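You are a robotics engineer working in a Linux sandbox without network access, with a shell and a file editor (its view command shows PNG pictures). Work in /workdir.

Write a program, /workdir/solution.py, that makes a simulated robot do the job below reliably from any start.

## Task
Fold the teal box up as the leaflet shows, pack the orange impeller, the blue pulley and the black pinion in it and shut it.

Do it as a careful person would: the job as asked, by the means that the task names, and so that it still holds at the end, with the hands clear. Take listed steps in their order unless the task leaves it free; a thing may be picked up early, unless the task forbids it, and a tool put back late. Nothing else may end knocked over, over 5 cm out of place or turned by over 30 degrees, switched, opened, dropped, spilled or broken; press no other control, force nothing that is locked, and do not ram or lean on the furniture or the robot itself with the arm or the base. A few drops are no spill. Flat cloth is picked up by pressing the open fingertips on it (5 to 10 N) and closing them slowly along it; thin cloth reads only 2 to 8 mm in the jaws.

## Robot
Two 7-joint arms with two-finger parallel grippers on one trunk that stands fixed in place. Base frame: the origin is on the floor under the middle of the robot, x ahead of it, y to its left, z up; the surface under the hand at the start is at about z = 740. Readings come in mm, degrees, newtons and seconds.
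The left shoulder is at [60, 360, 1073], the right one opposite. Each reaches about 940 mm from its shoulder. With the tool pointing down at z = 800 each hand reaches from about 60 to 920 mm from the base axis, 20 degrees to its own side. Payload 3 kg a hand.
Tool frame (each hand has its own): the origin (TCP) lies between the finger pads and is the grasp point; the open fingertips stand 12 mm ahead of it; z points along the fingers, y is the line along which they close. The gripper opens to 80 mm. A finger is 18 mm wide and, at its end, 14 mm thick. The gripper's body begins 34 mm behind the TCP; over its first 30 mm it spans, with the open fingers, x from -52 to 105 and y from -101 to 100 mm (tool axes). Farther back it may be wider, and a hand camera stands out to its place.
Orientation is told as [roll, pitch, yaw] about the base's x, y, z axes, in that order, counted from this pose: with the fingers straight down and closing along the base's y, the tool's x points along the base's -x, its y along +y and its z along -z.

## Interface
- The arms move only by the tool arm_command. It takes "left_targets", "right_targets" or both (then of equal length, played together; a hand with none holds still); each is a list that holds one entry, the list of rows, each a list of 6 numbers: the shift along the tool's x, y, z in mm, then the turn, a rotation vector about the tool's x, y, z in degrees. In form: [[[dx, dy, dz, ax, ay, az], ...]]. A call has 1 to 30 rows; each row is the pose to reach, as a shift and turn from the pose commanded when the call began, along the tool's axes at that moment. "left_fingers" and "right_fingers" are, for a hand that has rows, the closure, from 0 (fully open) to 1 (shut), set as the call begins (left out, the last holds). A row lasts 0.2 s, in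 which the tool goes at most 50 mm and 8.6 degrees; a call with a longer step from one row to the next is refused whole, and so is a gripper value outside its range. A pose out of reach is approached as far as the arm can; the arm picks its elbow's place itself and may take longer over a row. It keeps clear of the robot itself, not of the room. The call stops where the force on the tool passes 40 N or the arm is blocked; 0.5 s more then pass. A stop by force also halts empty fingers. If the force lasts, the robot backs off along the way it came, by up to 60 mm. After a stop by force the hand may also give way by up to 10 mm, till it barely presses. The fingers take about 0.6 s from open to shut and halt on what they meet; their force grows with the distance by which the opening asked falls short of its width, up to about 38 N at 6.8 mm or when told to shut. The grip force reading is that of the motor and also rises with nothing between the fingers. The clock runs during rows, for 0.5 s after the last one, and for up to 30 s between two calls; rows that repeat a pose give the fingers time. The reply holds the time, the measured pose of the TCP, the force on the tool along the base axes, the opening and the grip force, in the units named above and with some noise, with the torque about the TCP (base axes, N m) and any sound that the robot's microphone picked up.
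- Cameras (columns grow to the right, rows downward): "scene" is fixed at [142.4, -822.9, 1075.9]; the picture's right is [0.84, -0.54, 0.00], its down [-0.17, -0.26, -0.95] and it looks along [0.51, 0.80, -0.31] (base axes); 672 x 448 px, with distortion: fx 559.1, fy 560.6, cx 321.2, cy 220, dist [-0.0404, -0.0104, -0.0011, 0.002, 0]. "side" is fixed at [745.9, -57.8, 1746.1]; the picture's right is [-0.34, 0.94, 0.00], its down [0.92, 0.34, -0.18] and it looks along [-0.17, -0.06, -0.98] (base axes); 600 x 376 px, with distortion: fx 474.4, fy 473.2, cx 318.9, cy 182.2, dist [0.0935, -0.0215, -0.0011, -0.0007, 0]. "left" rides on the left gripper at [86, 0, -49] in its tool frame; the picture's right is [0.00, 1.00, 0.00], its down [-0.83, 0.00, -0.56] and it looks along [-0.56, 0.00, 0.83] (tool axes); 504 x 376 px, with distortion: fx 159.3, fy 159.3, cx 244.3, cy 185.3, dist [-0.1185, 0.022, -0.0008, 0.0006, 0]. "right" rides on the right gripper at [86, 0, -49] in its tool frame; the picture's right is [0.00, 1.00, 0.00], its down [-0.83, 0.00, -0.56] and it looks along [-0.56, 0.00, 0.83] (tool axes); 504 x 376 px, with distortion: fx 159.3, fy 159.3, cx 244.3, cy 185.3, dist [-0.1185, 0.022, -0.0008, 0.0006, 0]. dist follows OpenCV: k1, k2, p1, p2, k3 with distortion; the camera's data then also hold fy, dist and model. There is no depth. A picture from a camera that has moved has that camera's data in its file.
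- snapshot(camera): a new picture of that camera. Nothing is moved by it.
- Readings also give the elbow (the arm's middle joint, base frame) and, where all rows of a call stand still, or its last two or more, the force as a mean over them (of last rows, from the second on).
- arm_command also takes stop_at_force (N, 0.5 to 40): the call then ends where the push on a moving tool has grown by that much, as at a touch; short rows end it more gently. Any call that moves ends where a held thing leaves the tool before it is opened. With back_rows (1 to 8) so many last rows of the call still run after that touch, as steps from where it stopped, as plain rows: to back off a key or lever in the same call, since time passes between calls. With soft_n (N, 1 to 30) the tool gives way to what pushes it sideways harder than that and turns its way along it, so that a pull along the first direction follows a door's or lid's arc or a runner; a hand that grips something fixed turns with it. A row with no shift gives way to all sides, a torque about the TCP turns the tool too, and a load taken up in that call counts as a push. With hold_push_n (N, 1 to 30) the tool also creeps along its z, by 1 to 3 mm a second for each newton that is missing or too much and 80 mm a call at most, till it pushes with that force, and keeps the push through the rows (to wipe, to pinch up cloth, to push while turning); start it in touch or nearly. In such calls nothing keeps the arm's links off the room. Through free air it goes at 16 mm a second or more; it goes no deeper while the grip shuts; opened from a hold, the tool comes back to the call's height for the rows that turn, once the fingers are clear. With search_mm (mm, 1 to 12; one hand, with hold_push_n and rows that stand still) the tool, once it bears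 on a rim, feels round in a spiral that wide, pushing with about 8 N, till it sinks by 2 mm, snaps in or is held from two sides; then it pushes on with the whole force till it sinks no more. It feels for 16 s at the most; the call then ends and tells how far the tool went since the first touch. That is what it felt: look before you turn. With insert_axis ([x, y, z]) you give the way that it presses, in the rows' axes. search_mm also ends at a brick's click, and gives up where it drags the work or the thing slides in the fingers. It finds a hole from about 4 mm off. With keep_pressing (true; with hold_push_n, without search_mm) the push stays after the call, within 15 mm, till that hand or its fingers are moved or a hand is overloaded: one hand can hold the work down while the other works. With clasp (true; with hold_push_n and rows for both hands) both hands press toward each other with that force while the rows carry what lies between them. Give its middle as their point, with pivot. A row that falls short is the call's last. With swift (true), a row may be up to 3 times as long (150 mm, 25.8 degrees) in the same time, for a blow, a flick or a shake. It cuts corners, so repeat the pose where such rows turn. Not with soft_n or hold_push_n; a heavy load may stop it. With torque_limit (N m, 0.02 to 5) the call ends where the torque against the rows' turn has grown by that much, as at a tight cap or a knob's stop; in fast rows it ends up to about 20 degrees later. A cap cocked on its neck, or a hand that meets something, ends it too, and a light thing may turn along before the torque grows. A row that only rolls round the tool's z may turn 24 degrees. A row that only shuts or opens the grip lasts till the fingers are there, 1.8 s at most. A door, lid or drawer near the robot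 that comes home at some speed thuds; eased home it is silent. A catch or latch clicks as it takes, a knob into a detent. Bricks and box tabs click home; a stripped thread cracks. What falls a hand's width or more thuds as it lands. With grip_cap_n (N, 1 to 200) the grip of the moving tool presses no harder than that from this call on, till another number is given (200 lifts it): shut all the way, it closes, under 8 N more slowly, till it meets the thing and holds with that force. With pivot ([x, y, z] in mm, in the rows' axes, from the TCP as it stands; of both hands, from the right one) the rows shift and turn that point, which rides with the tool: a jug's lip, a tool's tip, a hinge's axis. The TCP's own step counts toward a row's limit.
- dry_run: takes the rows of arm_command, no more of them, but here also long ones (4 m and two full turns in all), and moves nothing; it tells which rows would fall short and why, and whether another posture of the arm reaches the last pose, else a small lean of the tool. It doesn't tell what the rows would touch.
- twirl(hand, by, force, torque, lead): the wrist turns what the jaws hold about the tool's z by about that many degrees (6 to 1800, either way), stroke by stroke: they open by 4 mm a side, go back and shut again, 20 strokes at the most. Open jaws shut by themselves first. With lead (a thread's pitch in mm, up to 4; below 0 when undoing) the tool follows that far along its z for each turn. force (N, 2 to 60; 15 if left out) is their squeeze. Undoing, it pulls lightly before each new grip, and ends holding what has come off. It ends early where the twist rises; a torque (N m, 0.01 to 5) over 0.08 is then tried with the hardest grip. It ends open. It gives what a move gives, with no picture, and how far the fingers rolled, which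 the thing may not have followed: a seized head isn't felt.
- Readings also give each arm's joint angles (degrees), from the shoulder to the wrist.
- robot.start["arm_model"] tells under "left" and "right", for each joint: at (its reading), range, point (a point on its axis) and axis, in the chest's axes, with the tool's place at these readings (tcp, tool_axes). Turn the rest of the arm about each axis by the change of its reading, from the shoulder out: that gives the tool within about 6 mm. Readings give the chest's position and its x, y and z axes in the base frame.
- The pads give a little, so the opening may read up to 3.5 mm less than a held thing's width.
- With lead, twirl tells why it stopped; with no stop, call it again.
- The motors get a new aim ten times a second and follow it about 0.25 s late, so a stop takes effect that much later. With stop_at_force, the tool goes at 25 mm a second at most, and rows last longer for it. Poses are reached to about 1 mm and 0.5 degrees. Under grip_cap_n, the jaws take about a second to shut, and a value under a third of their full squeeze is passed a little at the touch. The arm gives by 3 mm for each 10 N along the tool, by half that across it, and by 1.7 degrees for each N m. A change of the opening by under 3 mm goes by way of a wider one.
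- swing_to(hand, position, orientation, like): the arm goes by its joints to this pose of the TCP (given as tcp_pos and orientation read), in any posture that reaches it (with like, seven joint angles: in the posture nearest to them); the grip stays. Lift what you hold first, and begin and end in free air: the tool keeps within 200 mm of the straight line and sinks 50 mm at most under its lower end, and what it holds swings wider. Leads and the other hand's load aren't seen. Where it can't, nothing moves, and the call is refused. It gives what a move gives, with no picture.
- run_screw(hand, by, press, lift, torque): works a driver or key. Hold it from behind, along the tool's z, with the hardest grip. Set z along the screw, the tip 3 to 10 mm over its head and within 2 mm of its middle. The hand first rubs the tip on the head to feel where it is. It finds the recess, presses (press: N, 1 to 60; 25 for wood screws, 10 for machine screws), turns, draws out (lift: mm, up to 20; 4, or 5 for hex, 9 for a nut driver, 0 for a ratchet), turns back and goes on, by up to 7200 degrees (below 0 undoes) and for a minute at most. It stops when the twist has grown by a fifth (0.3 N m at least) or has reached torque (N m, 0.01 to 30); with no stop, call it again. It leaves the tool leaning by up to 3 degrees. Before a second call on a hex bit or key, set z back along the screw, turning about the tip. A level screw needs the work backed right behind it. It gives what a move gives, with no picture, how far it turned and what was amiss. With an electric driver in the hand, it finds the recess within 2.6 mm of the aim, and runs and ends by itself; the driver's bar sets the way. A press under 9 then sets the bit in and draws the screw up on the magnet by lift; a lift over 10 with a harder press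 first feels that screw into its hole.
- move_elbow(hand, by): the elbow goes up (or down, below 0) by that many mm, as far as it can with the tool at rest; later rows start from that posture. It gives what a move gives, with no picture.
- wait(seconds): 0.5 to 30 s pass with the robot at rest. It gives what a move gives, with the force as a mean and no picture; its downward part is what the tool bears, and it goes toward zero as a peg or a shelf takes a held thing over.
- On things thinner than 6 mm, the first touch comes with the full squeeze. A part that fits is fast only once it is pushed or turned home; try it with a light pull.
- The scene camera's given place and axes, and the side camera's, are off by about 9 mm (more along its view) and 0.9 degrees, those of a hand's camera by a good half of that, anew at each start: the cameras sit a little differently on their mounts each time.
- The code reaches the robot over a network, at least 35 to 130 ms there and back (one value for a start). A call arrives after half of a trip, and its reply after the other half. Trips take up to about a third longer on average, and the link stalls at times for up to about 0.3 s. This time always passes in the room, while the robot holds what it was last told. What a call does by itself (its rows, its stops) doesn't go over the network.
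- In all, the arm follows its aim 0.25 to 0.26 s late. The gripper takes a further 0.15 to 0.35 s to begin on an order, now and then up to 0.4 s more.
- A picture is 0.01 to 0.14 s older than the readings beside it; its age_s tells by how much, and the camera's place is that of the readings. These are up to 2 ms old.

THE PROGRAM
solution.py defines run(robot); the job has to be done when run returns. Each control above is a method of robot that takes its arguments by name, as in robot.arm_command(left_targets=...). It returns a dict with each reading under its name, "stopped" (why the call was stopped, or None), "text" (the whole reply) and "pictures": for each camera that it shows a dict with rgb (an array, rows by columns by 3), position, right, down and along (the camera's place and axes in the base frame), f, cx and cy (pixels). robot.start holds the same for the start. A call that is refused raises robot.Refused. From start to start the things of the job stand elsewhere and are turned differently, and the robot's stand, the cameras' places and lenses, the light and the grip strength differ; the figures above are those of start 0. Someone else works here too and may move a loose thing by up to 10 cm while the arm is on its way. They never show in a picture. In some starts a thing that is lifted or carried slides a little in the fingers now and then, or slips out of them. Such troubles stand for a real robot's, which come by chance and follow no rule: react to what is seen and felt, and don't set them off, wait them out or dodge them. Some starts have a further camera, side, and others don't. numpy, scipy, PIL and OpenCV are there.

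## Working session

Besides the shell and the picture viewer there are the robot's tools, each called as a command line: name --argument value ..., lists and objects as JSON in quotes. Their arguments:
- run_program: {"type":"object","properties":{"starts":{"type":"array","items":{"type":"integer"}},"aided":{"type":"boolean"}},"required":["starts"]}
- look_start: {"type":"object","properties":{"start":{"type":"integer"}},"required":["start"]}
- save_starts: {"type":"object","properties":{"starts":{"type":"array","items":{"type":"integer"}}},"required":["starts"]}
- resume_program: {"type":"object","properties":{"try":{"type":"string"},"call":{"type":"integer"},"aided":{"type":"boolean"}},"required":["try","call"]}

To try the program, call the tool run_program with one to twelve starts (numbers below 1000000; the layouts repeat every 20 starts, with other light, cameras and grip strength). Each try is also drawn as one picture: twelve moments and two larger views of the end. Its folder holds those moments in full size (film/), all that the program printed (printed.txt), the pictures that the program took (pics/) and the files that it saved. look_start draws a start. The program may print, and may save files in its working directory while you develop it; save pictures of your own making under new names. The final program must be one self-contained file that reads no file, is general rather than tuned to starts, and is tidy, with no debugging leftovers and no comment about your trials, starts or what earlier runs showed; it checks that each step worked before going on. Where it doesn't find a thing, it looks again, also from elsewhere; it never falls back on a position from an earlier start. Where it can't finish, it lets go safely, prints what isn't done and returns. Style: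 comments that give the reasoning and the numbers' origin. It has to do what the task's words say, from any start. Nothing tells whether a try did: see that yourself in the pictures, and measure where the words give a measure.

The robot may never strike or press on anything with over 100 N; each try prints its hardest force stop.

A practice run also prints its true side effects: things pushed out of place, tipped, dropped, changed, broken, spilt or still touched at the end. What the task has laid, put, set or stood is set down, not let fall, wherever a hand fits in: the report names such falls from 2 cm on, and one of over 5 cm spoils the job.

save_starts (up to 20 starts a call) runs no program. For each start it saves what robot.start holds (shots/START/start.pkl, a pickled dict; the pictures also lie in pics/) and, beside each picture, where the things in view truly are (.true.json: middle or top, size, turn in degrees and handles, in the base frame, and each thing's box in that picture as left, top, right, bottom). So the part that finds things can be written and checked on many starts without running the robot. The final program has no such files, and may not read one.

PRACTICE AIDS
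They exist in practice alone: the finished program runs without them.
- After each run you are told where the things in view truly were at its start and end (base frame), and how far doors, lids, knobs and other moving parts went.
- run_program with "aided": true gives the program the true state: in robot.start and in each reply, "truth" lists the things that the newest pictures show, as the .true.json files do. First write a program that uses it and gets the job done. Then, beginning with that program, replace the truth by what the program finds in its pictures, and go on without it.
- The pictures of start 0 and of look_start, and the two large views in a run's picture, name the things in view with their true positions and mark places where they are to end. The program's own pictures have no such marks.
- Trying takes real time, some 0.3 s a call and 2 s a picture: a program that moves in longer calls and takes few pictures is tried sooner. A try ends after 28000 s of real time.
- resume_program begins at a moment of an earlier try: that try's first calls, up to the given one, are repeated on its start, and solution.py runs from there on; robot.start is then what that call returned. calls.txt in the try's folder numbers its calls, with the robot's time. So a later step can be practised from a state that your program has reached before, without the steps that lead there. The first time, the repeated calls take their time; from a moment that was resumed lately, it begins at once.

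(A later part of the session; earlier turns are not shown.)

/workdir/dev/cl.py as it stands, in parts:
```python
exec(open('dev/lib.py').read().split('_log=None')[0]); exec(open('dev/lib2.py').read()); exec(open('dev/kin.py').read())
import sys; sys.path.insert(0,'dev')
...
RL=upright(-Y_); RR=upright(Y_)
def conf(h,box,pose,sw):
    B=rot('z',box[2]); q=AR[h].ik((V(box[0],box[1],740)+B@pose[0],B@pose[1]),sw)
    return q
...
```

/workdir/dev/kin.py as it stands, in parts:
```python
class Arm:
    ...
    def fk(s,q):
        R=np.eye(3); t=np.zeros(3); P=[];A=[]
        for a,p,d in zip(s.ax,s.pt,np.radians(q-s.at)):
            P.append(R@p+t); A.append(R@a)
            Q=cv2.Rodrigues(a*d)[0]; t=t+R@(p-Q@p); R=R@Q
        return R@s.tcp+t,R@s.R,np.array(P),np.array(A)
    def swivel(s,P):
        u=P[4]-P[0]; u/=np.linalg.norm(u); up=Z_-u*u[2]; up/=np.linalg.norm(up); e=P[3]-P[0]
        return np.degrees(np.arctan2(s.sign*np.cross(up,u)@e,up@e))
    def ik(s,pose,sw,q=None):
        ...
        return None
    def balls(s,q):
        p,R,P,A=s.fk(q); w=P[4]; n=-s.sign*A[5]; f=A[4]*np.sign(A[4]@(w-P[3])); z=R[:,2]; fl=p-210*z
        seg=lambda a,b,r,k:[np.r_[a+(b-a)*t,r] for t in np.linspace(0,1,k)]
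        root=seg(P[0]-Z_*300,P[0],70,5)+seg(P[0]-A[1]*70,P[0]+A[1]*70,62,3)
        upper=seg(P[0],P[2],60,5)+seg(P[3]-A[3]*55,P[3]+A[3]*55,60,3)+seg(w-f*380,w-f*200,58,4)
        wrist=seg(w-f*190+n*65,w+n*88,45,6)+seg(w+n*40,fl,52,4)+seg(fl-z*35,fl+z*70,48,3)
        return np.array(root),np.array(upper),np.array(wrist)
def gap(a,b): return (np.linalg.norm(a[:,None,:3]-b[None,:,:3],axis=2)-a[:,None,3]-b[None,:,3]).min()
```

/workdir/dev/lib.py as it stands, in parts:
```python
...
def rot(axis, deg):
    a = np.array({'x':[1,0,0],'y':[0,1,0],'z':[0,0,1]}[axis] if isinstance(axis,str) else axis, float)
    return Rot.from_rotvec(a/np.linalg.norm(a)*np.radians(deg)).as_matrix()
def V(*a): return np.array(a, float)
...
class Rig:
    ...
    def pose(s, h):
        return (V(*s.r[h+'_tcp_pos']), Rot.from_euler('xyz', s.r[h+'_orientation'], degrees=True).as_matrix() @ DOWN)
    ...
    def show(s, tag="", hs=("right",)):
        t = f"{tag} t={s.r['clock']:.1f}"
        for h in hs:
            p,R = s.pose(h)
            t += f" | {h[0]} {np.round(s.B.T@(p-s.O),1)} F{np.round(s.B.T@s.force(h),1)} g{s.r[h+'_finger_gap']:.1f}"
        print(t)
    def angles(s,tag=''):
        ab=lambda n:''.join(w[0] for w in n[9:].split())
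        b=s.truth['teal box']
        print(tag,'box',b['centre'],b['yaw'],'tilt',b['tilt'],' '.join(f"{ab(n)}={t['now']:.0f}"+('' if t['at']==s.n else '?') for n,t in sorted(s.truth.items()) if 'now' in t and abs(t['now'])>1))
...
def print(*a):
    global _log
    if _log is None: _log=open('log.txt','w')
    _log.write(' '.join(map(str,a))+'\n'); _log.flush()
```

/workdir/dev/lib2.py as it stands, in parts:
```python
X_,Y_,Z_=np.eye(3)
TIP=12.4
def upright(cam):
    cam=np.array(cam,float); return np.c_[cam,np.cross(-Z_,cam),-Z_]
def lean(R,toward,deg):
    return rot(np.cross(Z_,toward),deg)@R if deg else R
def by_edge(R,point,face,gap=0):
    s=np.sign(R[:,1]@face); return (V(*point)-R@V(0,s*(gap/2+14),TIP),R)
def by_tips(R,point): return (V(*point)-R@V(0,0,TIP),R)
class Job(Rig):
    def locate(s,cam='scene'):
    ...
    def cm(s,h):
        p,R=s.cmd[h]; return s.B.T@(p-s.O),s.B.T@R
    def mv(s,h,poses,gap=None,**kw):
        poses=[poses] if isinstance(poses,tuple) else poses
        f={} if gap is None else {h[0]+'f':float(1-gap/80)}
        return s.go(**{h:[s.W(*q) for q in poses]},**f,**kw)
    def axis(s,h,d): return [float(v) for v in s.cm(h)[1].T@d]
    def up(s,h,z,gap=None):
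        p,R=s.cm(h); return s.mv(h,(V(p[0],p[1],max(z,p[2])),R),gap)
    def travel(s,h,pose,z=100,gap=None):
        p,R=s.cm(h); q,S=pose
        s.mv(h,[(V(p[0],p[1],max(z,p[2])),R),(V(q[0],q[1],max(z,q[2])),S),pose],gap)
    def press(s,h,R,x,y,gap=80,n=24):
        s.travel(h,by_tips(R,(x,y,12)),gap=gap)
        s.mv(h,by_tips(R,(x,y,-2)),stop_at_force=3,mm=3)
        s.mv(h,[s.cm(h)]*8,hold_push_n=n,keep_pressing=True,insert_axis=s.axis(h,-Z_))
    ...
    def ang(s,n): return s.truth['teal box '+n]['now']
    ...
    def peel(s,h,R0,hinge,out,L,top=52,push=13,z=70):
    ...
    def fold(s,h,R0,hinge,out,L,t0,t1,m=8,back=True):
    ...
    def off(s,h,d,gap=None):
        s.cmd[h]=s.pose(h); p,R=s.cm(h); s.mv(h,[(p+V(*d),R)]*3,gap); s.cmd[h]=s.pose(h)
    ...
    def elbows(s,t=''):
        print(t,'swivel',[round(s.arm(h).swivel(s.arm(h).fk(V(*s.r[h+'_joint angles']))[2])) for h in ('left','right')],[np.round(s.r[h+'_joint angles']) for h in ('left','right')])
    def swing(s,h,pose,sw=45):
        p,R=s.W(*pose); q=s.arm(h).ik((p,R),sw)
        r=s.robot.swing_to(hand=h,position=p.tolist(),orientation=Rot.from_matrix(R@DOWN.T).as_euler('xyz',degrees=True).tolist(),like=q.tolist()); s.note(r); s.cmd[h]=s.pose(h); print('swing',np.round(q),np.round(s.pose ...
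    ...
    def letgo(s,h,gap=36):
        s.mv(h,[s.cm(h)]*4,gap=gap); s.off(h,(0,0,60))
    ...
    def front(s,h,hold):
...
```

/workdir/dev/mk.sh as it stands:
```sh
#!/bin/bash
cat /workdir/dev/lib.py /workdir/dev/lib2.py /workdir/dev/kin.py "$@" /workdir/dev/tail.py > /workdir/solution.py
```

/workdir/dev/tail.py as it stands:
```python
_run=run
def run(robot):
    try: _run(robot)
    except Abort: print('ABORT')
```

run_program --starts '[2]' --aided true

```text
start 2: the program ran to its end; ended at 280 s after 131 calls; force stops 0; side effects: none; picture: runs/044_start2/film.png
truly, at the start (base frame, mm): teal box middle [580.0, -120.0, 742.0], turned 170.0 degrees; orange impeller middle [476.0, 163.0, 752.0], turned 87.0 degrees; teal box inside top [580.0, -122.0, 743.0], turned 170.0 degrees; blue pulley middle [633.0, 243.0, 753.0], turned -96.0 degrees; black pinion middle [599.0, 138.0, 753.0], turned -170.0 degrees; teal box back wall middle [561.0, -231.0, 742.0], turned to -0.1 degrees (shut 90.0, open 0.0); teal box left back ear middle [667.0, -249.0, 742.0], turned to -0.0 degrees (shut 90.0, open 0.0); teal box left side middle [686.0, -138.0, 742.0], turned to -0.0 degrees (shut 90.0, open 0.0); box leaflet middle [835.0, -209.0, 873.0], turned -92.0 degrees; teal box right back ear middle [456.0, -212.0, 742.0], turned to -0.0 degrees (shut 90.0, open 0.0); teal box lid middle [543.0, -336.0, 741.0], turned to 0.1 degrees (shut 90.0, open 0.0); teal box left lid wing middle [638.0, -356.0, 741.0], turned to 0.0 degrees (shut 90.0, open 0.0); teal box right side middle [474.0, -102.0, 742.0], turned to -0.0 degrees (shut 90.0, open 0.0); teal box right lid wing middle [447.0, -323.0, 741.0], turned to 0.0 degrees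 (shut 90.0, open 0.0); teal box front wall middle [599.0, -10.0, 742.0], turned to 0.0 degrees (shut 90.0, open 0.0); teal box left front ear middle [705.0, -28.0, 742.0], turned to 0.0 degrees (shut 90.0, open 0.0)
truly, at the end (base frame, mm): teal box middle [580.0, -120.0, 742.0], turned 170.0 degrees; orange impeller middle [476.0, 163.0, 752.0], turned 87.0 degrees; teal box inside top [580.0, -122.0, 743.0], turned 170.0 degrees; blue pulley middle [633.0, 243.0, 753.0], turned -96.0 degrees; black pinion middle [599.0, 138.0, 753.0], turned -170.0 degrees; teal box right lid wing middle [447.0, -323.0, 741.0], turned to 0.0 degrees (shut 90.0, open 0.0); teal box lid middle [543.0, -336.0, 741.0], turned to 0.1 degrees (shut 90.0, open 0.0); teal box lid flap middle [526.0, -437.0, 741.0], turned to -0.0 degrees (shut 90.0, open 0.0); teal box right back ear middle [456.0, -212.0, 742.0], turned to -0.0 degrees (shut 90.0, open 0.0); teal box back wall middle [561.0, -231.0, 742.0], turned to -0.1 degrees (shut 90.0, open 0.0); teal box left lid wing middle [638.0, -356.0, 741.0], turned to 0.0 degrees (shut 90.0, open 0.0); teal box left back ear middle [667.0, -249.0, 742.0], turned to -0.0 degrees (shut 90.0, open 0.0); teal box right side middle [474.0, -102.0, 742.0], turned to -0.0 degrees (shut 90.0, open 0.0); teal box inner wall middle [609.0, 47.0, 742.0], turned to 0.0 degrees (shut 90.0, open 0.0); pointed turret middle [500.0, -655.0, 770.0], turned -90.0 degrees; teal box right front ear middle [494.0, 9.0, 742.0], turned to 0.0 degrees (shut 90.0, open 0.0)
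truly, parts that move: teal box back wall turns from 90 (shut) to 0 (open) degrees: -0.1 at the start, -0.1 to -0.1 on the way, -0.1 at the end; teal box left back ear turns from 90 (shut) to 0 (open) degrees: -0 at the start, -0 to -0 on the way, -0 at the end; teal box left side turns from 90 (shut) to 0 (open) degrees: -0 at the start, -0 to -0 on the way, -0 at the end; teal box right back ear turns from 90 (shut) to 0 (open) degrees: -0 at the start, -0 to -0 on the way, -0 at the end; teal box lid turns from 90 (shut) to 0 (open) degrees: 0.1 at the start, 0.1 to 0.1 on the way, 0.1 at the end; teal box left lid wing turns from 90 (shut) to 0 (open) degrees: 0 at the start, 0 to 0 on the way, 0 at the end; teal box right side turns from 90 (shut) to 0 (open) degrees: -0 at the start, -0 to -0 on the way, -0 at the end; teal box right lid wing turns from 90 (shut) to 0 (open) degrees: 0 at the start, 0 to 0 on the way, 0 at the end
```

```bash
cd /workdir; d=$(ls -d runs/* | tail -1); grep ref $d/log.txt; cp $d/D.pkl dev/; cat > dev/cl2.py <<E
exec(open('dev/cl.py').read().split('if __name__')[0])
D=pickle.load(open('dev/D.pkl','rb')); last={}
for tag,ql,qr,t in D: last[tag[:2] if tag[0]=='arm' else tag]=(tag,ql,qr,t)
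for tag,ql,qr,t in last.values():
    a=AR['left'].balls(ql); b=AR['right'].balls(qr); A=np.vstack(a);B=np.vstack(b)
    d=np.linalg.norm(A[:,None,:3]-B[None,:,:3],axis=2)-A[:,None,3]-B[None,:,3]; i,j=np.unravel_index(d.argmin(),d.shape)
    print(*tag[1:],'|',round(d.min()),i,j,'body',round(gap(b[0],b[2])),'sw',[round(AR[h].swivel(AR[h].fk(q)[2])) for h,q in (('left',ql),('right',qr))],int(qr[3]),[x.split(':',2)[-1][:45] for x in t])
E
python3 dev/cl2.py
```

```text
ref 0 'NoneType' object has no attribute 'tolist'
ref 2 'NoneType' object has no attribute 'tolist'
ref 5 'NoneType' object has no attribute 'tolist'
ref 6 'NoneType' object has no attribute 'tolist'
ref 8 'NoneType' object has no attribute 'tolist'
ref 9 'NoneType' object has no attribute 'tolist'
ref 17 'NoneType' object has no attribute 'tolist'
1 30 0 436 -115 130 100 | -6 29 25 body 236 sw [36, 12] 130 []
3 45 35 477 -134 60 100 | 42 32 32 body 166 sw [47, 34] 134 []
4 0 0 435 -109 130 100 | -2 29 25 body 219 sw [5, 16] 127 []
7 45 35 510 -92 130 100 | 50 29 25 body 256 sw [45, 36] 108 []
10 30 25 545 -192 60 100 | 17 29 25 body 221 sw [38, 25] 125 []
11 45 35 391 -72 0 100 | 52 32 32 body 74 sw [42, 29] 154 []
12 0 0 487 -148 0 100 | 10 25 25 body 156 sw [2, 10] 144 []
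13 30 0 472 -49 0 100 | 1 29 29 body 227 sw [33, 3] 139 []
14 30 25 528 -63 60 100 | 63 32 32 body 233 sw [33, 26] 121 []
15 45 35 524 -162 -60 100 | 13 29 29 body 106 sw [48, 32] 146 []
16 0 0 534 -28 130 100 | 4 29 25 body 352 sw [3, 3] 98 []
0 -150 240.3 | 316 5 25 body 70 sw [28, -33] 173 []
0 -260 298.1 | 312 5 20 body 69 sw [28, -96] 173 [' joint 4 at its end (1 is at the shoulder); s']
0 -360 320.4 | 247 4 16 body 69 sw [28, -79] 173 [' joint 4 at its end (1 is at the shoulder); s']
15 -150 240.4 | 317 5 25 body 70 sw [28, -32] 173 []
15 -260 298.2 | 313 5 20 body 69 sw [28, -95] 173 [' joint 4 at its end (1 is at the shoulder); s']
15 -360 320.6 | 256 4 16 body 69 sw [28, -76] 173 [' joint 4 at its end (1 is at the shoulder); s']
30 -150 239.4 | 316 5 25 body 70 sw [28, -33] 173 []
30 -260 300.6 | 316 5 20 body 70 sw [28, -78] 173 [' joint 4 at its end (1 is at the shoulder); s']
30 -360 320.5 | 250 4 16 body 69 sw [28, -78] 173 [' joint 4 at its end (1 is at the shoulder); s']
45 -150 239.5 | 316 5 25 body 70 sw [28, -32] 173 []
45 -260 297.4 | 312 5 20 body 69 sw [28, -89] 173 [' joint 4 at its end (1 is at the shoulder); s']
45 -360 319.6 | 236 4 16 body 70 sw [28, -92] 173 [' joint 4 at its end (1 is at the shoulder); s']
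```

```bash
cd /workdir
python3 - <<E
s=open('dev/kin.py').read()
a=s.index("    def ik("); b=s.index("    def balls")
s=s[:a]+'''    def ik(s,pose,sw):
        d=pose[0]-s.pt[0]; az=np.degrees(np.arctan2(-s.sign*d[1],d[0])); x=pose[1][:,0]; hz=np.degrees(np.arctan2(-s.sign*-x[1],-x[0]))
        q=np.array([az,35,0,120,0,25,(az-hz+225)%360-225])
        def err(q,sw):
            p,R,P,A=s.fk(q)
            return np.r_[(pose[0]-p)/5,np.degrees(cv2.Rodrigues(pose[1]@R.T)[0].ravel()),(sw-s.swivel(P))]
        q[0]-=sw; q[2]+=1.3*sw; q[4]-=1.3*sw
        for i in range(40):
            e=err(q,sw)
            if np.abs(e).max()<.1: return q
            J=np.array([(e-err(q+d*.01,sw))/.01 for d in np.eye(7)]).T
            d=np.linalg.solve(J.T@J+1e-3*np.eye(7),J.T@e); q=np.clip(q+d*min(1,20/np.abs(d).max()),*s.range.T)
        return None
'''+s[b:]
open('dev/kin.py','w').write(s)
E
cat > dev/cl3.py <<E
exec(open('dev/cl.py').read().split('if __name__')[0])
HX=lean(upright(X_),-X_,7); T=by_tips
ST={
'far':[(T(HX,(25,-70,3)),(V(x,68,20),RR)) for x in (-153,-55)],
'backears':[((V(82,-55,38),lean(RL,-Y_,15)),T(lean(RR,Y_,10),p)) for p in ((140,117,24),(72,49,24),(-148,117,24),(-76,49,24))],
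'frontears':[(T(lean(RL,-Y_,10),p),(V(82,62,38),lean(RR,Y_,15))) for p in ((140,-117,24),(72,-49,24),(-148,-117,24),(-76,-49,24))],
'front(hold near)':[(T(upright(X_),p),(V(82,62,38),lean(RR,Y_,15))) for p in ((10,-235,2),(10,-75,55))],
'front(hold far)':[(T(upright(X_),p),(V(-82,62,38),lean(RR,Y_,15))) for p in ((10,-235,2),(10,-75,55))],
'wingA near':[(T(lean(RL,-Y_,10),(0,168,3)),(V(x,268,20),lean(RR,Y_,l))) for x,l in ((141,0),(48,12))],
'wingA far':[(T(lean(RL,-Y_,10),(0,168,3)),(V(x,268,20),lean(RR,Y_,l))) for x,l in ((-141,0),(-48,12))],
'wingB near':[((V(x,200,20),lean(RL,-Y_,l)),T(lean(RR,Y_,15),(0,298,3))) for x,l in ((141,0),(48,8))],
'flap':[(T(lean(RL,-Y_,10),(0,175,3)),P) for P in ((V(0,362,16),upright(X_)),(V(0,275,20),lean(RR,Y_,12)))],
}
import functools
def one(h,box,P,sw):
    q=conf(h,box,P,sw)
    if q is None or q[3]<35 or q[3]>171: return None
    b=AR[h].balls(q)
    return None if gap(b[0],b[2])<68 else np.vstack(b)
xs=(410,450,490,530,570); ys=(80,0,-80,-160,-240)
for n in sys.argv[1:] or ST:
    print(n,'x=',xs)
    for y in ys:
        row=[]
        for x in xs:
            best=(-99,0)
            for sr in (25,10,0):
                m=999
                for L,R in ST[n]:
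                    a=one('left',(x,y,180),L,35); b=one('right',(x,y,180),R,sr)
                    m=min(m,-98 if a is None else -99 if b is None else gap(a,b))
                    if m<-90: break
                if m>best[0]: best=(m,sr)
                if m>25: break
            row.append('   L  ' if best[0]==-98 else '   R  ' if best[0]==-99 else f'{best[0]:3.0f}/{best[1]:2d}')
        print(f'{y:5d}',*row)
E
time python3 dev/cl3.py
```

```text
far x= (410, 450, 490, 530, 570)
   80  44/25  44/25  44/25  44/25  38/25
    0  44/25  44/25  44/25  44/25  34/25
  -80  44/25  44/25  44/25  36/25  27/25
 -160  44/25  44/25  36/25  26/25  18/25
 -240  41/25  31/25  23/25  14/25   7/25
backears x= (410, 450, 490, 530, 570)
   80    L    71/25  71/25  71/25  71/25
    0  71/10  71/10  71/25  71/25  71/25
  -80 -12/ 0  -1/ 0  54/10  71/25  71/25
 -160 -19/ 0 -19/ 0 -12/ 0  41/10  70/25
 -240    R   -17/ 0 -20/ 0  35/10  57/25
frontears x= (410, 450, 490, 530, 570)
   80    L      L      L    78/25  78/25
    0    L      L    78/25  78/25  78/25
  -80  78/25  78/25  78/25  78/25  78/25
 -160  -4/ 0  -8/ 0  78/25  78/25  78/25
 -240   6/ 0  -3/ 0  -5/10  78/25  78/25
front(hold near) x= (410, 450, 490, 530, 570)
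   80  95/25  95/25  95/25  95/25  95/25
    0  95/25  95/25  95/25  95/25  95/25
  -80  95/25  95/25  95/25  95/25  95/25
 -160 -12/ 0  -6/ 0  95/25  95/25  95/25
 -240 -13/ 0  -4/10  16/10  95/25  95/25
front(hold far) x= (410, 450, 490, 530, 570)
   80 103/25 103/25 103/25  96/25  86/25
    0 103/25 103/25  96/25  84/25  75/25
  -80 103/25  93/25  80/25  69/25  61/25
 -160  86/25  71/25  60/25  52/25  45/25
 -240  57/25  47/25  40/25  34/25  30/25
wingA near x= (410, 450, 490, 530, 570)
   80    R   -10/ 0  54/10  67/25  67/25
    0    R      R   -13/ 0  47/10  67/25
  -80    R      R      R    31/10  67/25
 -160    R      R   -24/ 0    L      L  
 -240    L      L      L      L      L  
wingA far x= (410, 450, 490, 530, 570)
   80  66/25  55/25  44/25  33/25  24/25
    0  52/25  41/25  31/25  22/25  13/25
  -80  34/25  25/25  16/25   8/25   2/25
 -160  14/25   7/25   0/25    L      L  
 -240    L      L      L      L      L  
wingB near x= (410, 450, 490, 530, 570)
   80  68/25  68/25  55/25  37/25  25/25
    0  63/25  42/25  26/25  15/25   7/25
  -80  19/25   9/25   2/25  -2/25  -5/25
 -160  -2/ 0  -6/ 0  -7/ 0    L      L  
 -240    L      L      L      L      L  
flap x= (410, 450, 490, 530, 570)
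   80  60/25  60/25  60/25  60/25  60/25
    0  60/25  60/25  60/25  60/25  60/25
  -80  60/25  60/25  60/25  60/25  60/25
 -160  60/25  60/25  60/25    L      L  
 -240    L      L      L      L      L  
real	0m16.267s
user	0m16.407s
sys	0m0.036s
```

```bash
cd /workdir
python3 - <<E
s=open('dev/lib2.py').read()
s=s.replace("""    s=np.sign(R[:,1]@face); return (V(*point)-R@V(0,s*(gap/2+14),TIP),R)""","""    d=R.T@face; return (V(*point)-R@(V(0,np.sign(d[1])*(gap/2+14),TIP) if abs(d[1])>.7 else V(np.sign(d[0])*8,0,TIP)),R)""")
open('dev/lib2.py','w').write(s)
E
cat > dev/e5.py <<E
def run(robot):
    g=Job(robot); g.locate()
    RL=upright(-Y_); RR=upright(Y_)
    g.mv('left',(V(0,-100,160),upright(X_))); g.swing('right',(V(-40,330,160),RR),25); g.swing('left',(V(0,0,160),RL))
    g.press('right',lean(RR,Y_,15),0,298); g.locate(); g.elbows()
    g.peel('left',RL,V(77.1,203,1.5),X_,44); g.locate(); g.elbows()
    g.fold('left',RL,V(77.1,203,1.5),X_,44,g.ang('right lid wing'),178,m=9); g.locate(); g.elbows()
    g.up('left',80); g.mv('left',(V(0,100,100),RL)); g.off('right',(0,0,70)); g.mv('right',(V(-60,360,100),RR))
    print('FAR',g.n-1)
    g.press('left',lean(RL,-Y_,10),0,175); g.locate(); g.elbows()
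    g.peel('right',RR,V(-77.1,268,1.5),-X_,44); g.locate(); g.elbows()
    g.peel('right',upright(X_),V(0,300.5,1.5),Y_,42); g.locate(); g.elbows()
    g.up('right',100); g.mv('right',(V(-40,380,120),RR)); g.off('left',(0,0,20))
    print('FOLD',g.n-1)
    g.press('left',lean(RL,-Y_,10),0,172,gap=20,n=20); g.locate(); g.elbows()
    g.travel('right',(V(-160,264,30),lean(RR,Y_,10)),z=75)
    g.fold('right',lean(RR,Y_,10),V(-77.1,264,1.5),-X_,44,g.ang('left lid wing'),178,m=9); g.locate(); g.elbows()
    g.travel('right',(V(0,385,30),lean(RR,Y_,10)),z=75)
    g.fold('right',lean(RR,Y_,10),V(0,300.5,1.5),Y_,42,g.ang('lid flap'),178,m=9); g.locate(); g.elbows()
    g.up('right',100); g.mv('right',(V(-40,380,120),RR)); g.off('left',(0,0,80)); g.mv('left',(V(0,0,160),RL)); g.locate()
E
dev/mk.sh dev/e5.py; cat > dev/log.sh <<'E'
#!/bin/bash
d=$(ls -d /workdir/runs/* | tail -1); cat $d/log.txt | sed 's/array//g; s/\.,/,/g; s/  */ /g; s/\.0\b//g; s/fw=90?* //; s/[lr][bf]e=\(9[0-4]\|89\)?* //g; s/ tilt 0//; s/\(swivel [^]]*]\).*/\1/' | cut -c1-300; tail -5 $d/printed.txt 2>/dev/null| cut -c1-300
E
```

```text
(no output)
```

resume_program --try "runs/042_start2" --call 121 --aided true

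```text
start 2: the program ran to its end; ended at 320 s after 60 calls; force stops 0; side effects: none; picture: runs/045_start2/film.png
truly, at the start (base frame, mm): teal box middle [580.0, -120.0, 742.0], turned 170.0 degrees; orange impeller middle [476.0, 163.0, 752.0], turned 87.0 degrees; teal box inside top [580.0, -122.0, 743.0], turned 170.0 degrees; blue pulley middle [633.0, 243.0, 753.0], turned -96.0 degrees; black pinion middle [599.0, 138.0, 753.0], turned -170.0 degrees; teal box back wall middle [561.0, -231.0, 742.0], turned to -0.1 degrees (shut 90.0, open 0.0); teal box left back ear middle [667.0, -249.0, 742.0], turned to -0.0 degrees (shut 90.0, open 0.0); teal box left side middle [686.0, -138.0, 742.0], turned to -0.0 degrees (shut 90.0, open 0.0); box leaflet middle [835.0, -209.0, 873.0], turned -92.0 degrees; teal box right back ear middle [456.0, -212.0, 742.0], turned to -0.0 degrees (shut 90.0, open 0.0); teal box lid middle [543.0, -336.0, 741.0], turned to 0.1 degrees (shut 90.0, open 0.0); teal box left lid wing middle [638.0, -356.0, 741.0], turned to 0.0 degrees (shut 90.0, open 0.0); teal box right side middle [474.0, -102.0, 742.0], turned to -0.0 degrees (shut 90.0, open 0.0); teal box right lid wing middle [447.0, -323.0, 741.0], turned to 0.0 degrees (shut 90.0, open 0.0); teal box front wall middle [599.0, -10.0, 742.0], turned to 0.0 degrees (shut 90.0, open 0.0); teal box left front ear middle [705.0, -28.0, 742.0], turned to 0.0 degrees (shut 90.0, open 0.0)
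truly, at the end (base frame, mm): teal box middle [464.0, -41.0, 742.0], turned 178.0 degrees; orange impeller middle [476.0, 163.0, 752.0], turned 87.0 degrees; teal box inside top [464.0, -43.0, 743.0], turned 178.0 degrees; blue pulley middle [633.0, 243.0, 753.0], turned -96.0 degrees; black pinion middle [599.0, 138.0, 753.0], turned -170.0 degrees; teal box lid flap middle [455.0, -341.0, 763.0], turned to 93.1 degrees (shut 90.0, open 0.0); teal box wall top middle [466.0, 42.0, 793.0], turned to 80.2 degrees (shut 90.0, open 0.0); teal box inner wall middle [466.0, 38.0, 768.0], turned to 98.9 degrees (shut 90.0, open 0.0); teal box left side middle [546.0, -44.0, 767.0], turned to 88.7 degrees (shut 90.0, open 0.0); teal box right side middle [382.0, -39.0, 767.0], turned to 88.7 degrees (shut 90.0, open 0.0); teal box front wall middle [466.0, 45.0, 767.0], turned to 89.5 degrees (shut 90.0, open 0.0); teal box left back ear middle [515.0, -124.0, 768.0], turned to 93.6 degrees (shut 90.0, open 0.0); teal box right back ear middle [408.0, -122.0, 768.0], turned to 92.7 degrees (shut 90.0, open 0.0); teal box left front ear middle [519.0, 40.0, 768.0], turned to 89.6 degrees (shut 90.0, open 0.0); teal box right front ear middle [413.0, 43.0, 768.0], turned to 89.6 degrees (shut 90.0, open 0.0); teal box left lid wing middle [533.0, -266.0, 761.0], turned to 93.2 degrees (shut 90.0, open 0.0)
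truly, parts that move: teal box back wall turns from 90 (shut) to 0 (open) degrees: -0.1 at the start, -0.7 to -0 on the way, -0.1 at the end; teal box left back ear turns from 90 (shut) to 0 (open) degrees: -0 at the start, -0 to 93.6 on the way, 93.6 at the end; teal box left side turns from 90 (shut) to 0 (open) degrees: -0 at the start, -0 to 88.8 on the way, 88.7 at the end; teal box right back ear turns from 90 (shut) to 0 (open) degrees: -0 at the start, -0 to 92.8 on the way, 92.7 at the end; teal box lid turns from 90 (shut) to 0 (open) degrees: 0.1 at the start, -1.2 to 0.1 on the way, 0 at the end; teal box left lid wing turns from 90 (shut) to 0 (open) degrees: 0 at the start, 0 to 172 on the way, 93.2 at the end; teal box right side turns from 90 (shut) to 0 (open) degrees: -0 at the start, -0 to 88.7 on the way, 88.7 at the end; teal box right lid wing turns from 90 (shut) to 0 (open) degrees: 0 at the start, 0 to 172 on the way, 92.5 at the end
```

```bash
cd /workdir; dev/log.sh
```

```text
[2 yaw -179.9] box [456, -39, 741] 180 iw=99 ls=89 rs=89 wt=80
swing [-95. 25. 89. 147. -41. 40. -62.] [0.6 0.2 0.1]
 swivel [0, 25]
swing [-23. 47. 73. 120. -56. 58. -9.] [0.2 0.3 0.2]
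 swivel [42, 25]
[9 yaw -179.9] box [456, -39, 742] 180 iw=99 ls=89 rs=89 wt=80
 swivel [42, 29]
 bite [-0.3 0.1 -1. ] [14. -3. 3.4]
 peel [-1.1 -0.3 -0.8] [ 4.8 -0.4 0.5]
 box [464, -40, 743] 179 tilt 1 iw=99 ls=89 l=-1 lf=1 rlw=44 rs=89 wt=80?
 box [464, -40, 742] 179 iw=99? ls=89 rlw=16 rs=89 wt=80?
[15 yaw 178.9] box [464, -40, 742] 179 iw=99? ls=89 rlw=16 rs=89 wt=80?
 swivel [46, 29]
 fold [-0.7 -0.5 2.9] [ 0.7 -0.7 5.4]
 box [464, -40, 742] 179 iw=99 ls=89 rlw=172 rs=89 wt=80?
[19 yaw 179] box [463, -40, 742] 179 iw=99 ls=89 rlw=93 rs=89 wt=80?
 swivel [47, 29]
FAR 22
[27 yaw 178.9] box [463, -40, 742] 179 iw=99 ls=89 rlw=93 rs=89 wt=80
 swivel [47, 24]
 bite [4.1 1.3 0.9] [-12.8 3. 0.8]
 peel [ 0.3 -2. -0.8] [ 0. 0. -0.1]
 box [464, -42, 742] 178 iw=99 llw=17 ls=89 rlw=93 rs=89 wt=80
 box [464, -42, 742] 178 iw=99 llw=17 ls=89 rlw=93 rs=89 wt=80?
[33 yaw 178.2] box [464, -42, 742] 178 iw=99 llw=17 ls=89 rlw=93 rs=89 wt=80?
 swivel [47, 29]
 bite [-1.2 -0.2 0.1] [ 0.1 12.7 2. ]
 peel [-0.6 0.2 1. ] [0.6 6.1 3.2]
 box [464, -42, 742] 179 iw=99 llw=17 ls=89 lf=52 rlw=93 rs=89 wt=80
 box [464, -42, 742] 179 iw=99? llw=17 ls=89 lf=22 rlw=93 rs=89 wt=80?
[39 yaw 178.5] box [464, -42, 742] 179 iw=99? llw=17 ls=89 lf=22 rlw=93 rs=89 wt=80?
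 swivel [47, 9]
FOLD 41
[46 yaw 178.6] box [463, -41, 741] 179 iw=99 llw=17 ls=89 lf=22 rlw=93 rs=89 wt=80?
 swivel [46, 14]
 fold [-1.3 -0.2 3. ] [0.5 0.3 9.8]
 box [464, -42, 742] 178 iw=99 llw=172 ls=89 lf=22 rlw=93 rs=89 wt=80
[51 yaw 178.3] box [464, -42, 742] 178 iw=99 llw=93 ls=89 lf=22 rlw=93 rs=89 wt=80
 swivel [46, 26]
 fold [-0.6 -0.3 3.3] [ 2.4 2.3 11.8]
 box [464, -42, 742] 178 iw=99 llw=93 ls=89 lf=172 rlw=93 rs=89 wt=80
[56 yaw 178.6] box [464, -42, 742] 178 iw=99 llw=93 ls=89 lf=93 rlw=92 rs=89 wt=80
 swivel [46, 20]
[61 yaw 178.3] box [464, -41, 742] 178 iw=99 llw=93 ls=89 lf=93 rlw=92? rs=89 wt=80
```

```bash
cd /workdir
cp dev/e5.py dev/e_wings.py; tail -1 runs/045_start2/calls.txt
cat > dev/e5.py <<E
RL=upright(-Y_); RR=upright(Y_)
def lidpt(b,g,r,x=0):
    b=np.radians(b); f=b+np.radians(g)
    return V(x,86.4+51.2*np.cos(b)+r*np.cos(f)+1.5*np.sin(f),1.5+51.2*np.sin(b)+r*np.sin(f)-1.5*np.cos(f))
def pushpose(b,g,r,lam):
    R=lean(RR,Y_,lam); f=b+g
    p=lidpt(b,g,r) if f>=90-lam else lidpt(b,g,163)+R[:,2]*(163-r)
    return (p-R@V(-np.interp(f+lam,[90,150],[8,5]),0,TIP),R)
def run(robot):
    g=Job(robot); g.locate()
    g.travel('left',(V(0,-83.2,36),upright(X_)),gap=40); g.mv('left',[g.cm('left')]*6,gap=0); g.locate()
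    R=lean(RR,Y_,15); p=V(-76,255,33); g.travel('right',(p,R),gap=30); g.mv('right',[(p,R)]*6,gap=0); g.show('wing')
    B=V(0,86.4,1.5); T=lambda t:(B+rot(X_,t)@(p-B),rot(X_,t)@R)
    for t in (15,30,45):
        g.mv('right',[T(t-10),T(t-5),T(t),T(t),T(t)],mm=20); g.show(t); g.angles()
    g.mv('right',[T(t) for t in (40,35,30,25,22)],mm=20); g.show('back'); g.mv('right',[T(22)]*4,gap=30); g.angles()
    q,S=T(22); g.mv('right',[(q-S[:,2]*50,S),(V(0,350,170),lean(RR,Y_,25))]); g.locate()
    b,l=g.ang('back wall'),g.ang('lid')
    q,S=pushpose(b,l,145,25); g.mv('right',[(q+Y_*35,S),(q+Y_*4,S)],gap=0)
    for t in np.linspace(b+10,90,5):
        g.mv('right',[pushpose(t-7,l,143,25),pushpose(t,l,143,25),pushpose(t,l,143,25)],mm=25); g.show(t); g.angles()
    print('UP',g.n-1)
    g.mv('right',[pushpose(90,t,143,25) for t in (15,25,25)],mm=25); g.show(25); g.angles()
    g.mv('right',[pushpose(t,l,143,25) for t in (90,75,60,45,35)],mm=25); g.locate()
    g.letgo('left'); R=lean(RL,-Y_,40)
    g.travel('left',by_tips(R,(0,-80,68)),gap=0,z=90); g.mv('left',by_tips(R,(0,-80,48)),stop_at_force=3,mm=3); g.mv('left',[g.cm('left')]*6,hold_push_n=15,keep_pressing=True,insert_axis=g.axis('left',-Z_)); g.show('hold',['left']); g.locate()
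    print('SHUT',g.n-1)
    g.mv('right',[pushpose(t,l,143,25) for t in (45,60,75,90)]+[pushpose(90,t,143,25) for t in (15,25,35,45)],mm=25); g.show(45); g.angles()
    for t,r in ((55,132),(62,120),(68,108)):
        g.mv('right',[pushpose(90,t,r,20)]*2,mm=15); g.show(t); g.angles()
    g.off('left',(0,-5,8)); g.mv('left',[by_tips(R,(0,-105,60)),by_tips(R,(0,-96,45))]); g.angles()
    for t,r in ((72,102),(76,96),(80,92),(85,92),(90,92),(92,92)):
        g.mv('right',[pushpose(90,t,r,15)]*3,mm=10); g.show(t); g.angles()
    g.up('right',150); g.locate(); g.mv('left',(V(0,-200,150),RL)); g.locate()
E
dev/mk.sh dev/e5.py; sed -i 's/s\/ tilt 0\/\/;/s\/ tilt 0\/\/; s\/iw=99?* \/\/; s\/wt=80?*\/\/; s\/[lr]s=89?* \/\/g;/' dev/log.sh
```

```text
181 320.1 s snapshot
```

resume_program --try "runs/045_start2" --call 181 --aided true

```text
start 2: the program ran to its end; ended at 383 s after 39 calls; force stops 1, the hardest at 46 N; side effects: flat box lid is still touched; picture: runs/046_start2/film.png
truly, at the start (base frame, mm): teal box middle [580.0, -120.0, 742.0], turned 170.0 degrees; orange impeller middle [476.0, 163.0, 752.0], turned 87.0 degrees; teal box inside top [580.0, -122.0, 743.0], turned 170.0 degrees; blue pulley middle [633.0, 243.0, 753.0], turned -96.0 degrees; black pinion middle [599.0, 138.0, 753.0], turned -170.0 degrees; teal box back wall middle [561.0, -231.0, 742.0], turned to -0.1 degrees (shut 90.0, open 0.0); teal box left back ear middle [667.0, -249.0, 742.0], turned to -0.0 degrees (shut 90.0, open 0.0); teal box left side middle [686.0, -138.0, 742.0], turned to -0.0 degrees (shut 90.0, open 0.0); box leaflet middle [835.0, -209.0, 873.0], turned -92.0 degrees; teal box right back ear middle [456.0, -212.0, 742.0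], turned to -0.0 degrees (shut 90.0, open 0.0); teal box lid middle [543.0, -336.0, 741.0], turned to 0.1 degrees (shut 90.0, open 0.0); teal box left lid wing middle [638.0, -356.0, 741.0], turned to 0.0 degrees (shut 90.0, open 0.0); teal box right side middle [474.0, -102.0, 742.0], turned to -0.0 degrees (shut 90.0, open 0.0); teal box right lid wing middle [447.0, -323.0, 741.0], turned to 0.0 degrees (shut 90.0, open 0.0); teal box front wall middle [599.0, -10.0, 742.0], turned to 0.0 degrees (shut 90.0, open 0.0); teal box left front ear middle [705.0, -28.0, 742.0], turned to 0.0 degrees (shut 90.0, open 0.0)
truly, at the end (base frame, mm): teal box middle [465.0, -42.0, 741.0], turned 178.0 degrees; orange impeller middle [476.0, 163.0, 752.0], turned 87.0 degrees; teal box inside top [465.0, -43.0, 743.0], turned 178.0 degrees; blue pulley middle [633.0, 243.0, 753.0], turned -96.0 degrees; black pinion middle [599.0, 138.0, 753.0], turned -170.0 degrees; teal box lid middle [464.0, -52.0, 814.0], turned to 77.8 degrees (shut 90.0, open 0.0); teal box wall top middle [467.0, 42.0, 793.0], turned to 85.0 degrees (shut 90.0, open 0.0); teal box front wall middle [467.0, 45.0, 767.0], turned to 89.4 degrees (shut 90.0, open 0.0); teal box lid flap middle [467.0, 32.0, 815.0], turned to 87.9 degrees (shut 90.0, open 0.0); teal box inner wall middle [467.0, 38.0, 768.0], turned to 94.2 degrees (shut 90.0, open 0.0); teal box right front ear middle [414.0, 43.0, 768.0], turned to 89.6 degrees (shut 90.0, open 0.0); teal box left lid wing middle [542.0, -46.0, 796.0], turned to 89.7 degrees (shut 90.0, open 0.0); teal box right lid wing middle [388.0, -42.0, 796.0], turned to 92.3 degrees (shut 90.0, open 0.0); teal box left side middle [547.0, -44.0, 767.0], turned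 to 88.8 degrees (shut 90.0, open 0.0); teal box right side middle [383.0, -39.0, 767.0], turned to 88.8 degrees (shut 90.0, open 0.0); teal box back wall middle [462.0, -130.0, 767.0], turned to 86.9 degrees (shut 90.0, open 0.0)
truly, parts that move: teal box back wall turns from 90 (shut) to 0 (open) degrees: -0.1 at the start, -0.7 to 90.6 on the way, 86.9 at the end; teal box left back ear turns from 90 (shut) to 0 (open) degrees: -0 at the start, -0 to 93.6 on the way, 93.4 at the end; teal box left side turns from 90 (shut) to 0 (open) degrees: -0 at the start, -0 to 88.8 on the way, 88.8 at the end; teal box right back ear turns from 90 (shut) to 0 (open) degrees: -0 at the start, -0 to 92.8 on the way, 92.7 at the end; teal box lid turns from 90 (shut) to 0 (open) degrees: 0.1 at the start, -2 to 78.5 on the way, 77.8 at the end; teal box left lid wing turns from 90 (shut) to 0 (open) degrees: 0 at the start, 0 to 172 on the way, 89.7 at the end; teal box right side turns from 90 (shut) to 0 (open) degrees: -0 at the start, -0 to 88.8 on the way, 88.8 at the end; teal box right lid wing turns from 90 (shut) to 0 (open) degrees: 0 at the start, 0 to 172 on the way, 92.3 at the end
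```

```bash
cd /workdir; dev/log.sh
```

```text
[2 yaw 178.3] box [464, -41, 742] 178 llw=93 lf=93 
[5 yaw 178.3] box [464, -40, 742] 178 iw=100 llw=93 lf=93 
wing t=332.1 | r [-76.6 255.8 33.7] F[0.4 0.4 0.3] g2.8
15 t=333.7 | r [-75.7 241.9 75.7] F[-1. 2.1 -0.1] g2.7
 box [464, -40, 743] 178 tilt 1 iw=100 llw=90 l=4 lf=93 rlw=92 
30 t=335.3 | r [-75.8 218.6 113. ] F[0.4 4.6 0.5] g2.7
 box [464, -40, 744] 178 tilt 1 iw=100 llw=90 l=8 lf=93 rlw=92 
45 t=336.9 | r [-75.8 186. 143.2] F[-1.4 3. -0.7] g2.7
 box [464, -40, 743] 178 tilt 1 iw=100 llw=90 l=7 lf=93 rlw=92? 
back t=338.5 | r [-76.7 231.5 95.4] F[ 0.1 0.2 -0.6] g2.6
 box [464, -41, 742] 178 iw=100 llw=90 l=-2 lf=93 rlw=92 
[14 yaw 178.3] box [464, -41, 742] 178 bw=8 iw=100 llw=90? l=-2? lf=93 rlw=92? 
18 t=346.1 | r [ 0.4 296.9 51.2] F[ 1.1 1.2 -0.3] g0.1
 box [464, -40, 742] 178 bw=8? iw=100 llw=90 l=1 lf=93 rlw=92 
36 t=347.7 | r [ -0.4 268.4 111.1] F[1.2 3. 0.4] g0.1
 box [464, -40, 742] 178 bw=8? iw=100 llw=90 l=9 lf=93 rlw=92 
54 t=349.3 | r [ -0. 222.6 160.3] F[-0.6 2. 1.6] g0.1
 box [464, -40, 742] 178 bw=8? iw=100 llw=90 l=15 lf=93 rlw=92 
72 t=350.7 | r [ 0.5 164.2 192.3] F[ 0.5 1.1 -0.6] g0.1
 box [464, -40, 742] 178 bw=8? iw=100 llw=90 l=14 lf=93 rlw=92 
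90 t=352.1 | r [ 0.4 104.7 204.4] F[-0. 0.3 0. ] g0.1
 box [464, -40, 742] 178 bw=8? iw=100 llw=90 l=13 lf=93 rlw=92 
UP 19
25 t=353.8 | r [ -0.3 38. 192.4] F[-1.3 1. -0.3] g0.1
 box [464, -40, 742] 178 bw=8? iw=100 llw=90 l=24 lf=93 rlw=92 
[23 yaw 178.3] box [464, -41, 742] 178 bw=8? iw=100 llw=90 l=7 lf=93 rlw=92 
hold t=367.9 | l [ -0.5 -87.3 68.6] F[ 1.6 -0.4 16.2] g0.1
[29 yaw 178.3] box [464, -41, 741] 178 bw=8? llw=90 l=7 lf=93 rlw=92 
SHUT 28
45 t=372.2 | r [ 0. -3.7 164.3] F[0.5 0.9 0.3] g0.1
 box [464, -41, 742] 178 bw=91 llw=90 l=45 lf=93 rlw=92 
55 t=373.4 | r [ -0.5 -11.8 139.8] F[0.7 0.7 0.8] g0.1
 box [464, -41, 742] 178 bw=91 llw=90 l=55 lf=93 rlw=92 
62 t=374.7 | r [ 0.5 -9.7 120.5] F[-0.4 -0.8 1.3] g0.1
 box [464, -41, 741] 178 bw=91 llw=90 l=61 lf=93 rlw=92 
68 t=375.9 | r [ -0.5 -3.8 105.1] F[-0.8 0.4 0.8] g0.1
 box [464, -41, 741] 178 bw=91 llw=90 l=67 lf=93 rlw=92 
 box [464, -40, 741] 178 bw=91 llw=90 l=67 lf=93 rlw=92 
72 t=379.4 | r [-0.7 -1.6 97.3] F[ 0.4 -0.2 0.9] g0.1
 box [464, -41, 741] 178 bw=91 llw=90 l=71 lf=93 rlw=92 
76 t=380.6 | r [-1.1 1.6 90.9] F[2.2 0.4 7.4] g0.1
 box [464, -42, 741] 178 bw=90 llw=90 l=75 lf=92 rlw=92 
80 t=381.9 | r [-1.1 4.4 90.2] F[ 5.4 1.8 25.1] g0.1
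 box [464, -42, 741] 178 bw=86 llw=90 l=78 lf=88 rlw=92 
 :: 38 stops so far: 1, the hardest at 46 N
 STOP stopped in row 2 (right hand): the force on the tool passed its limit at 46 N (the readings are from after the stop); the commande call 38
ABORT
```

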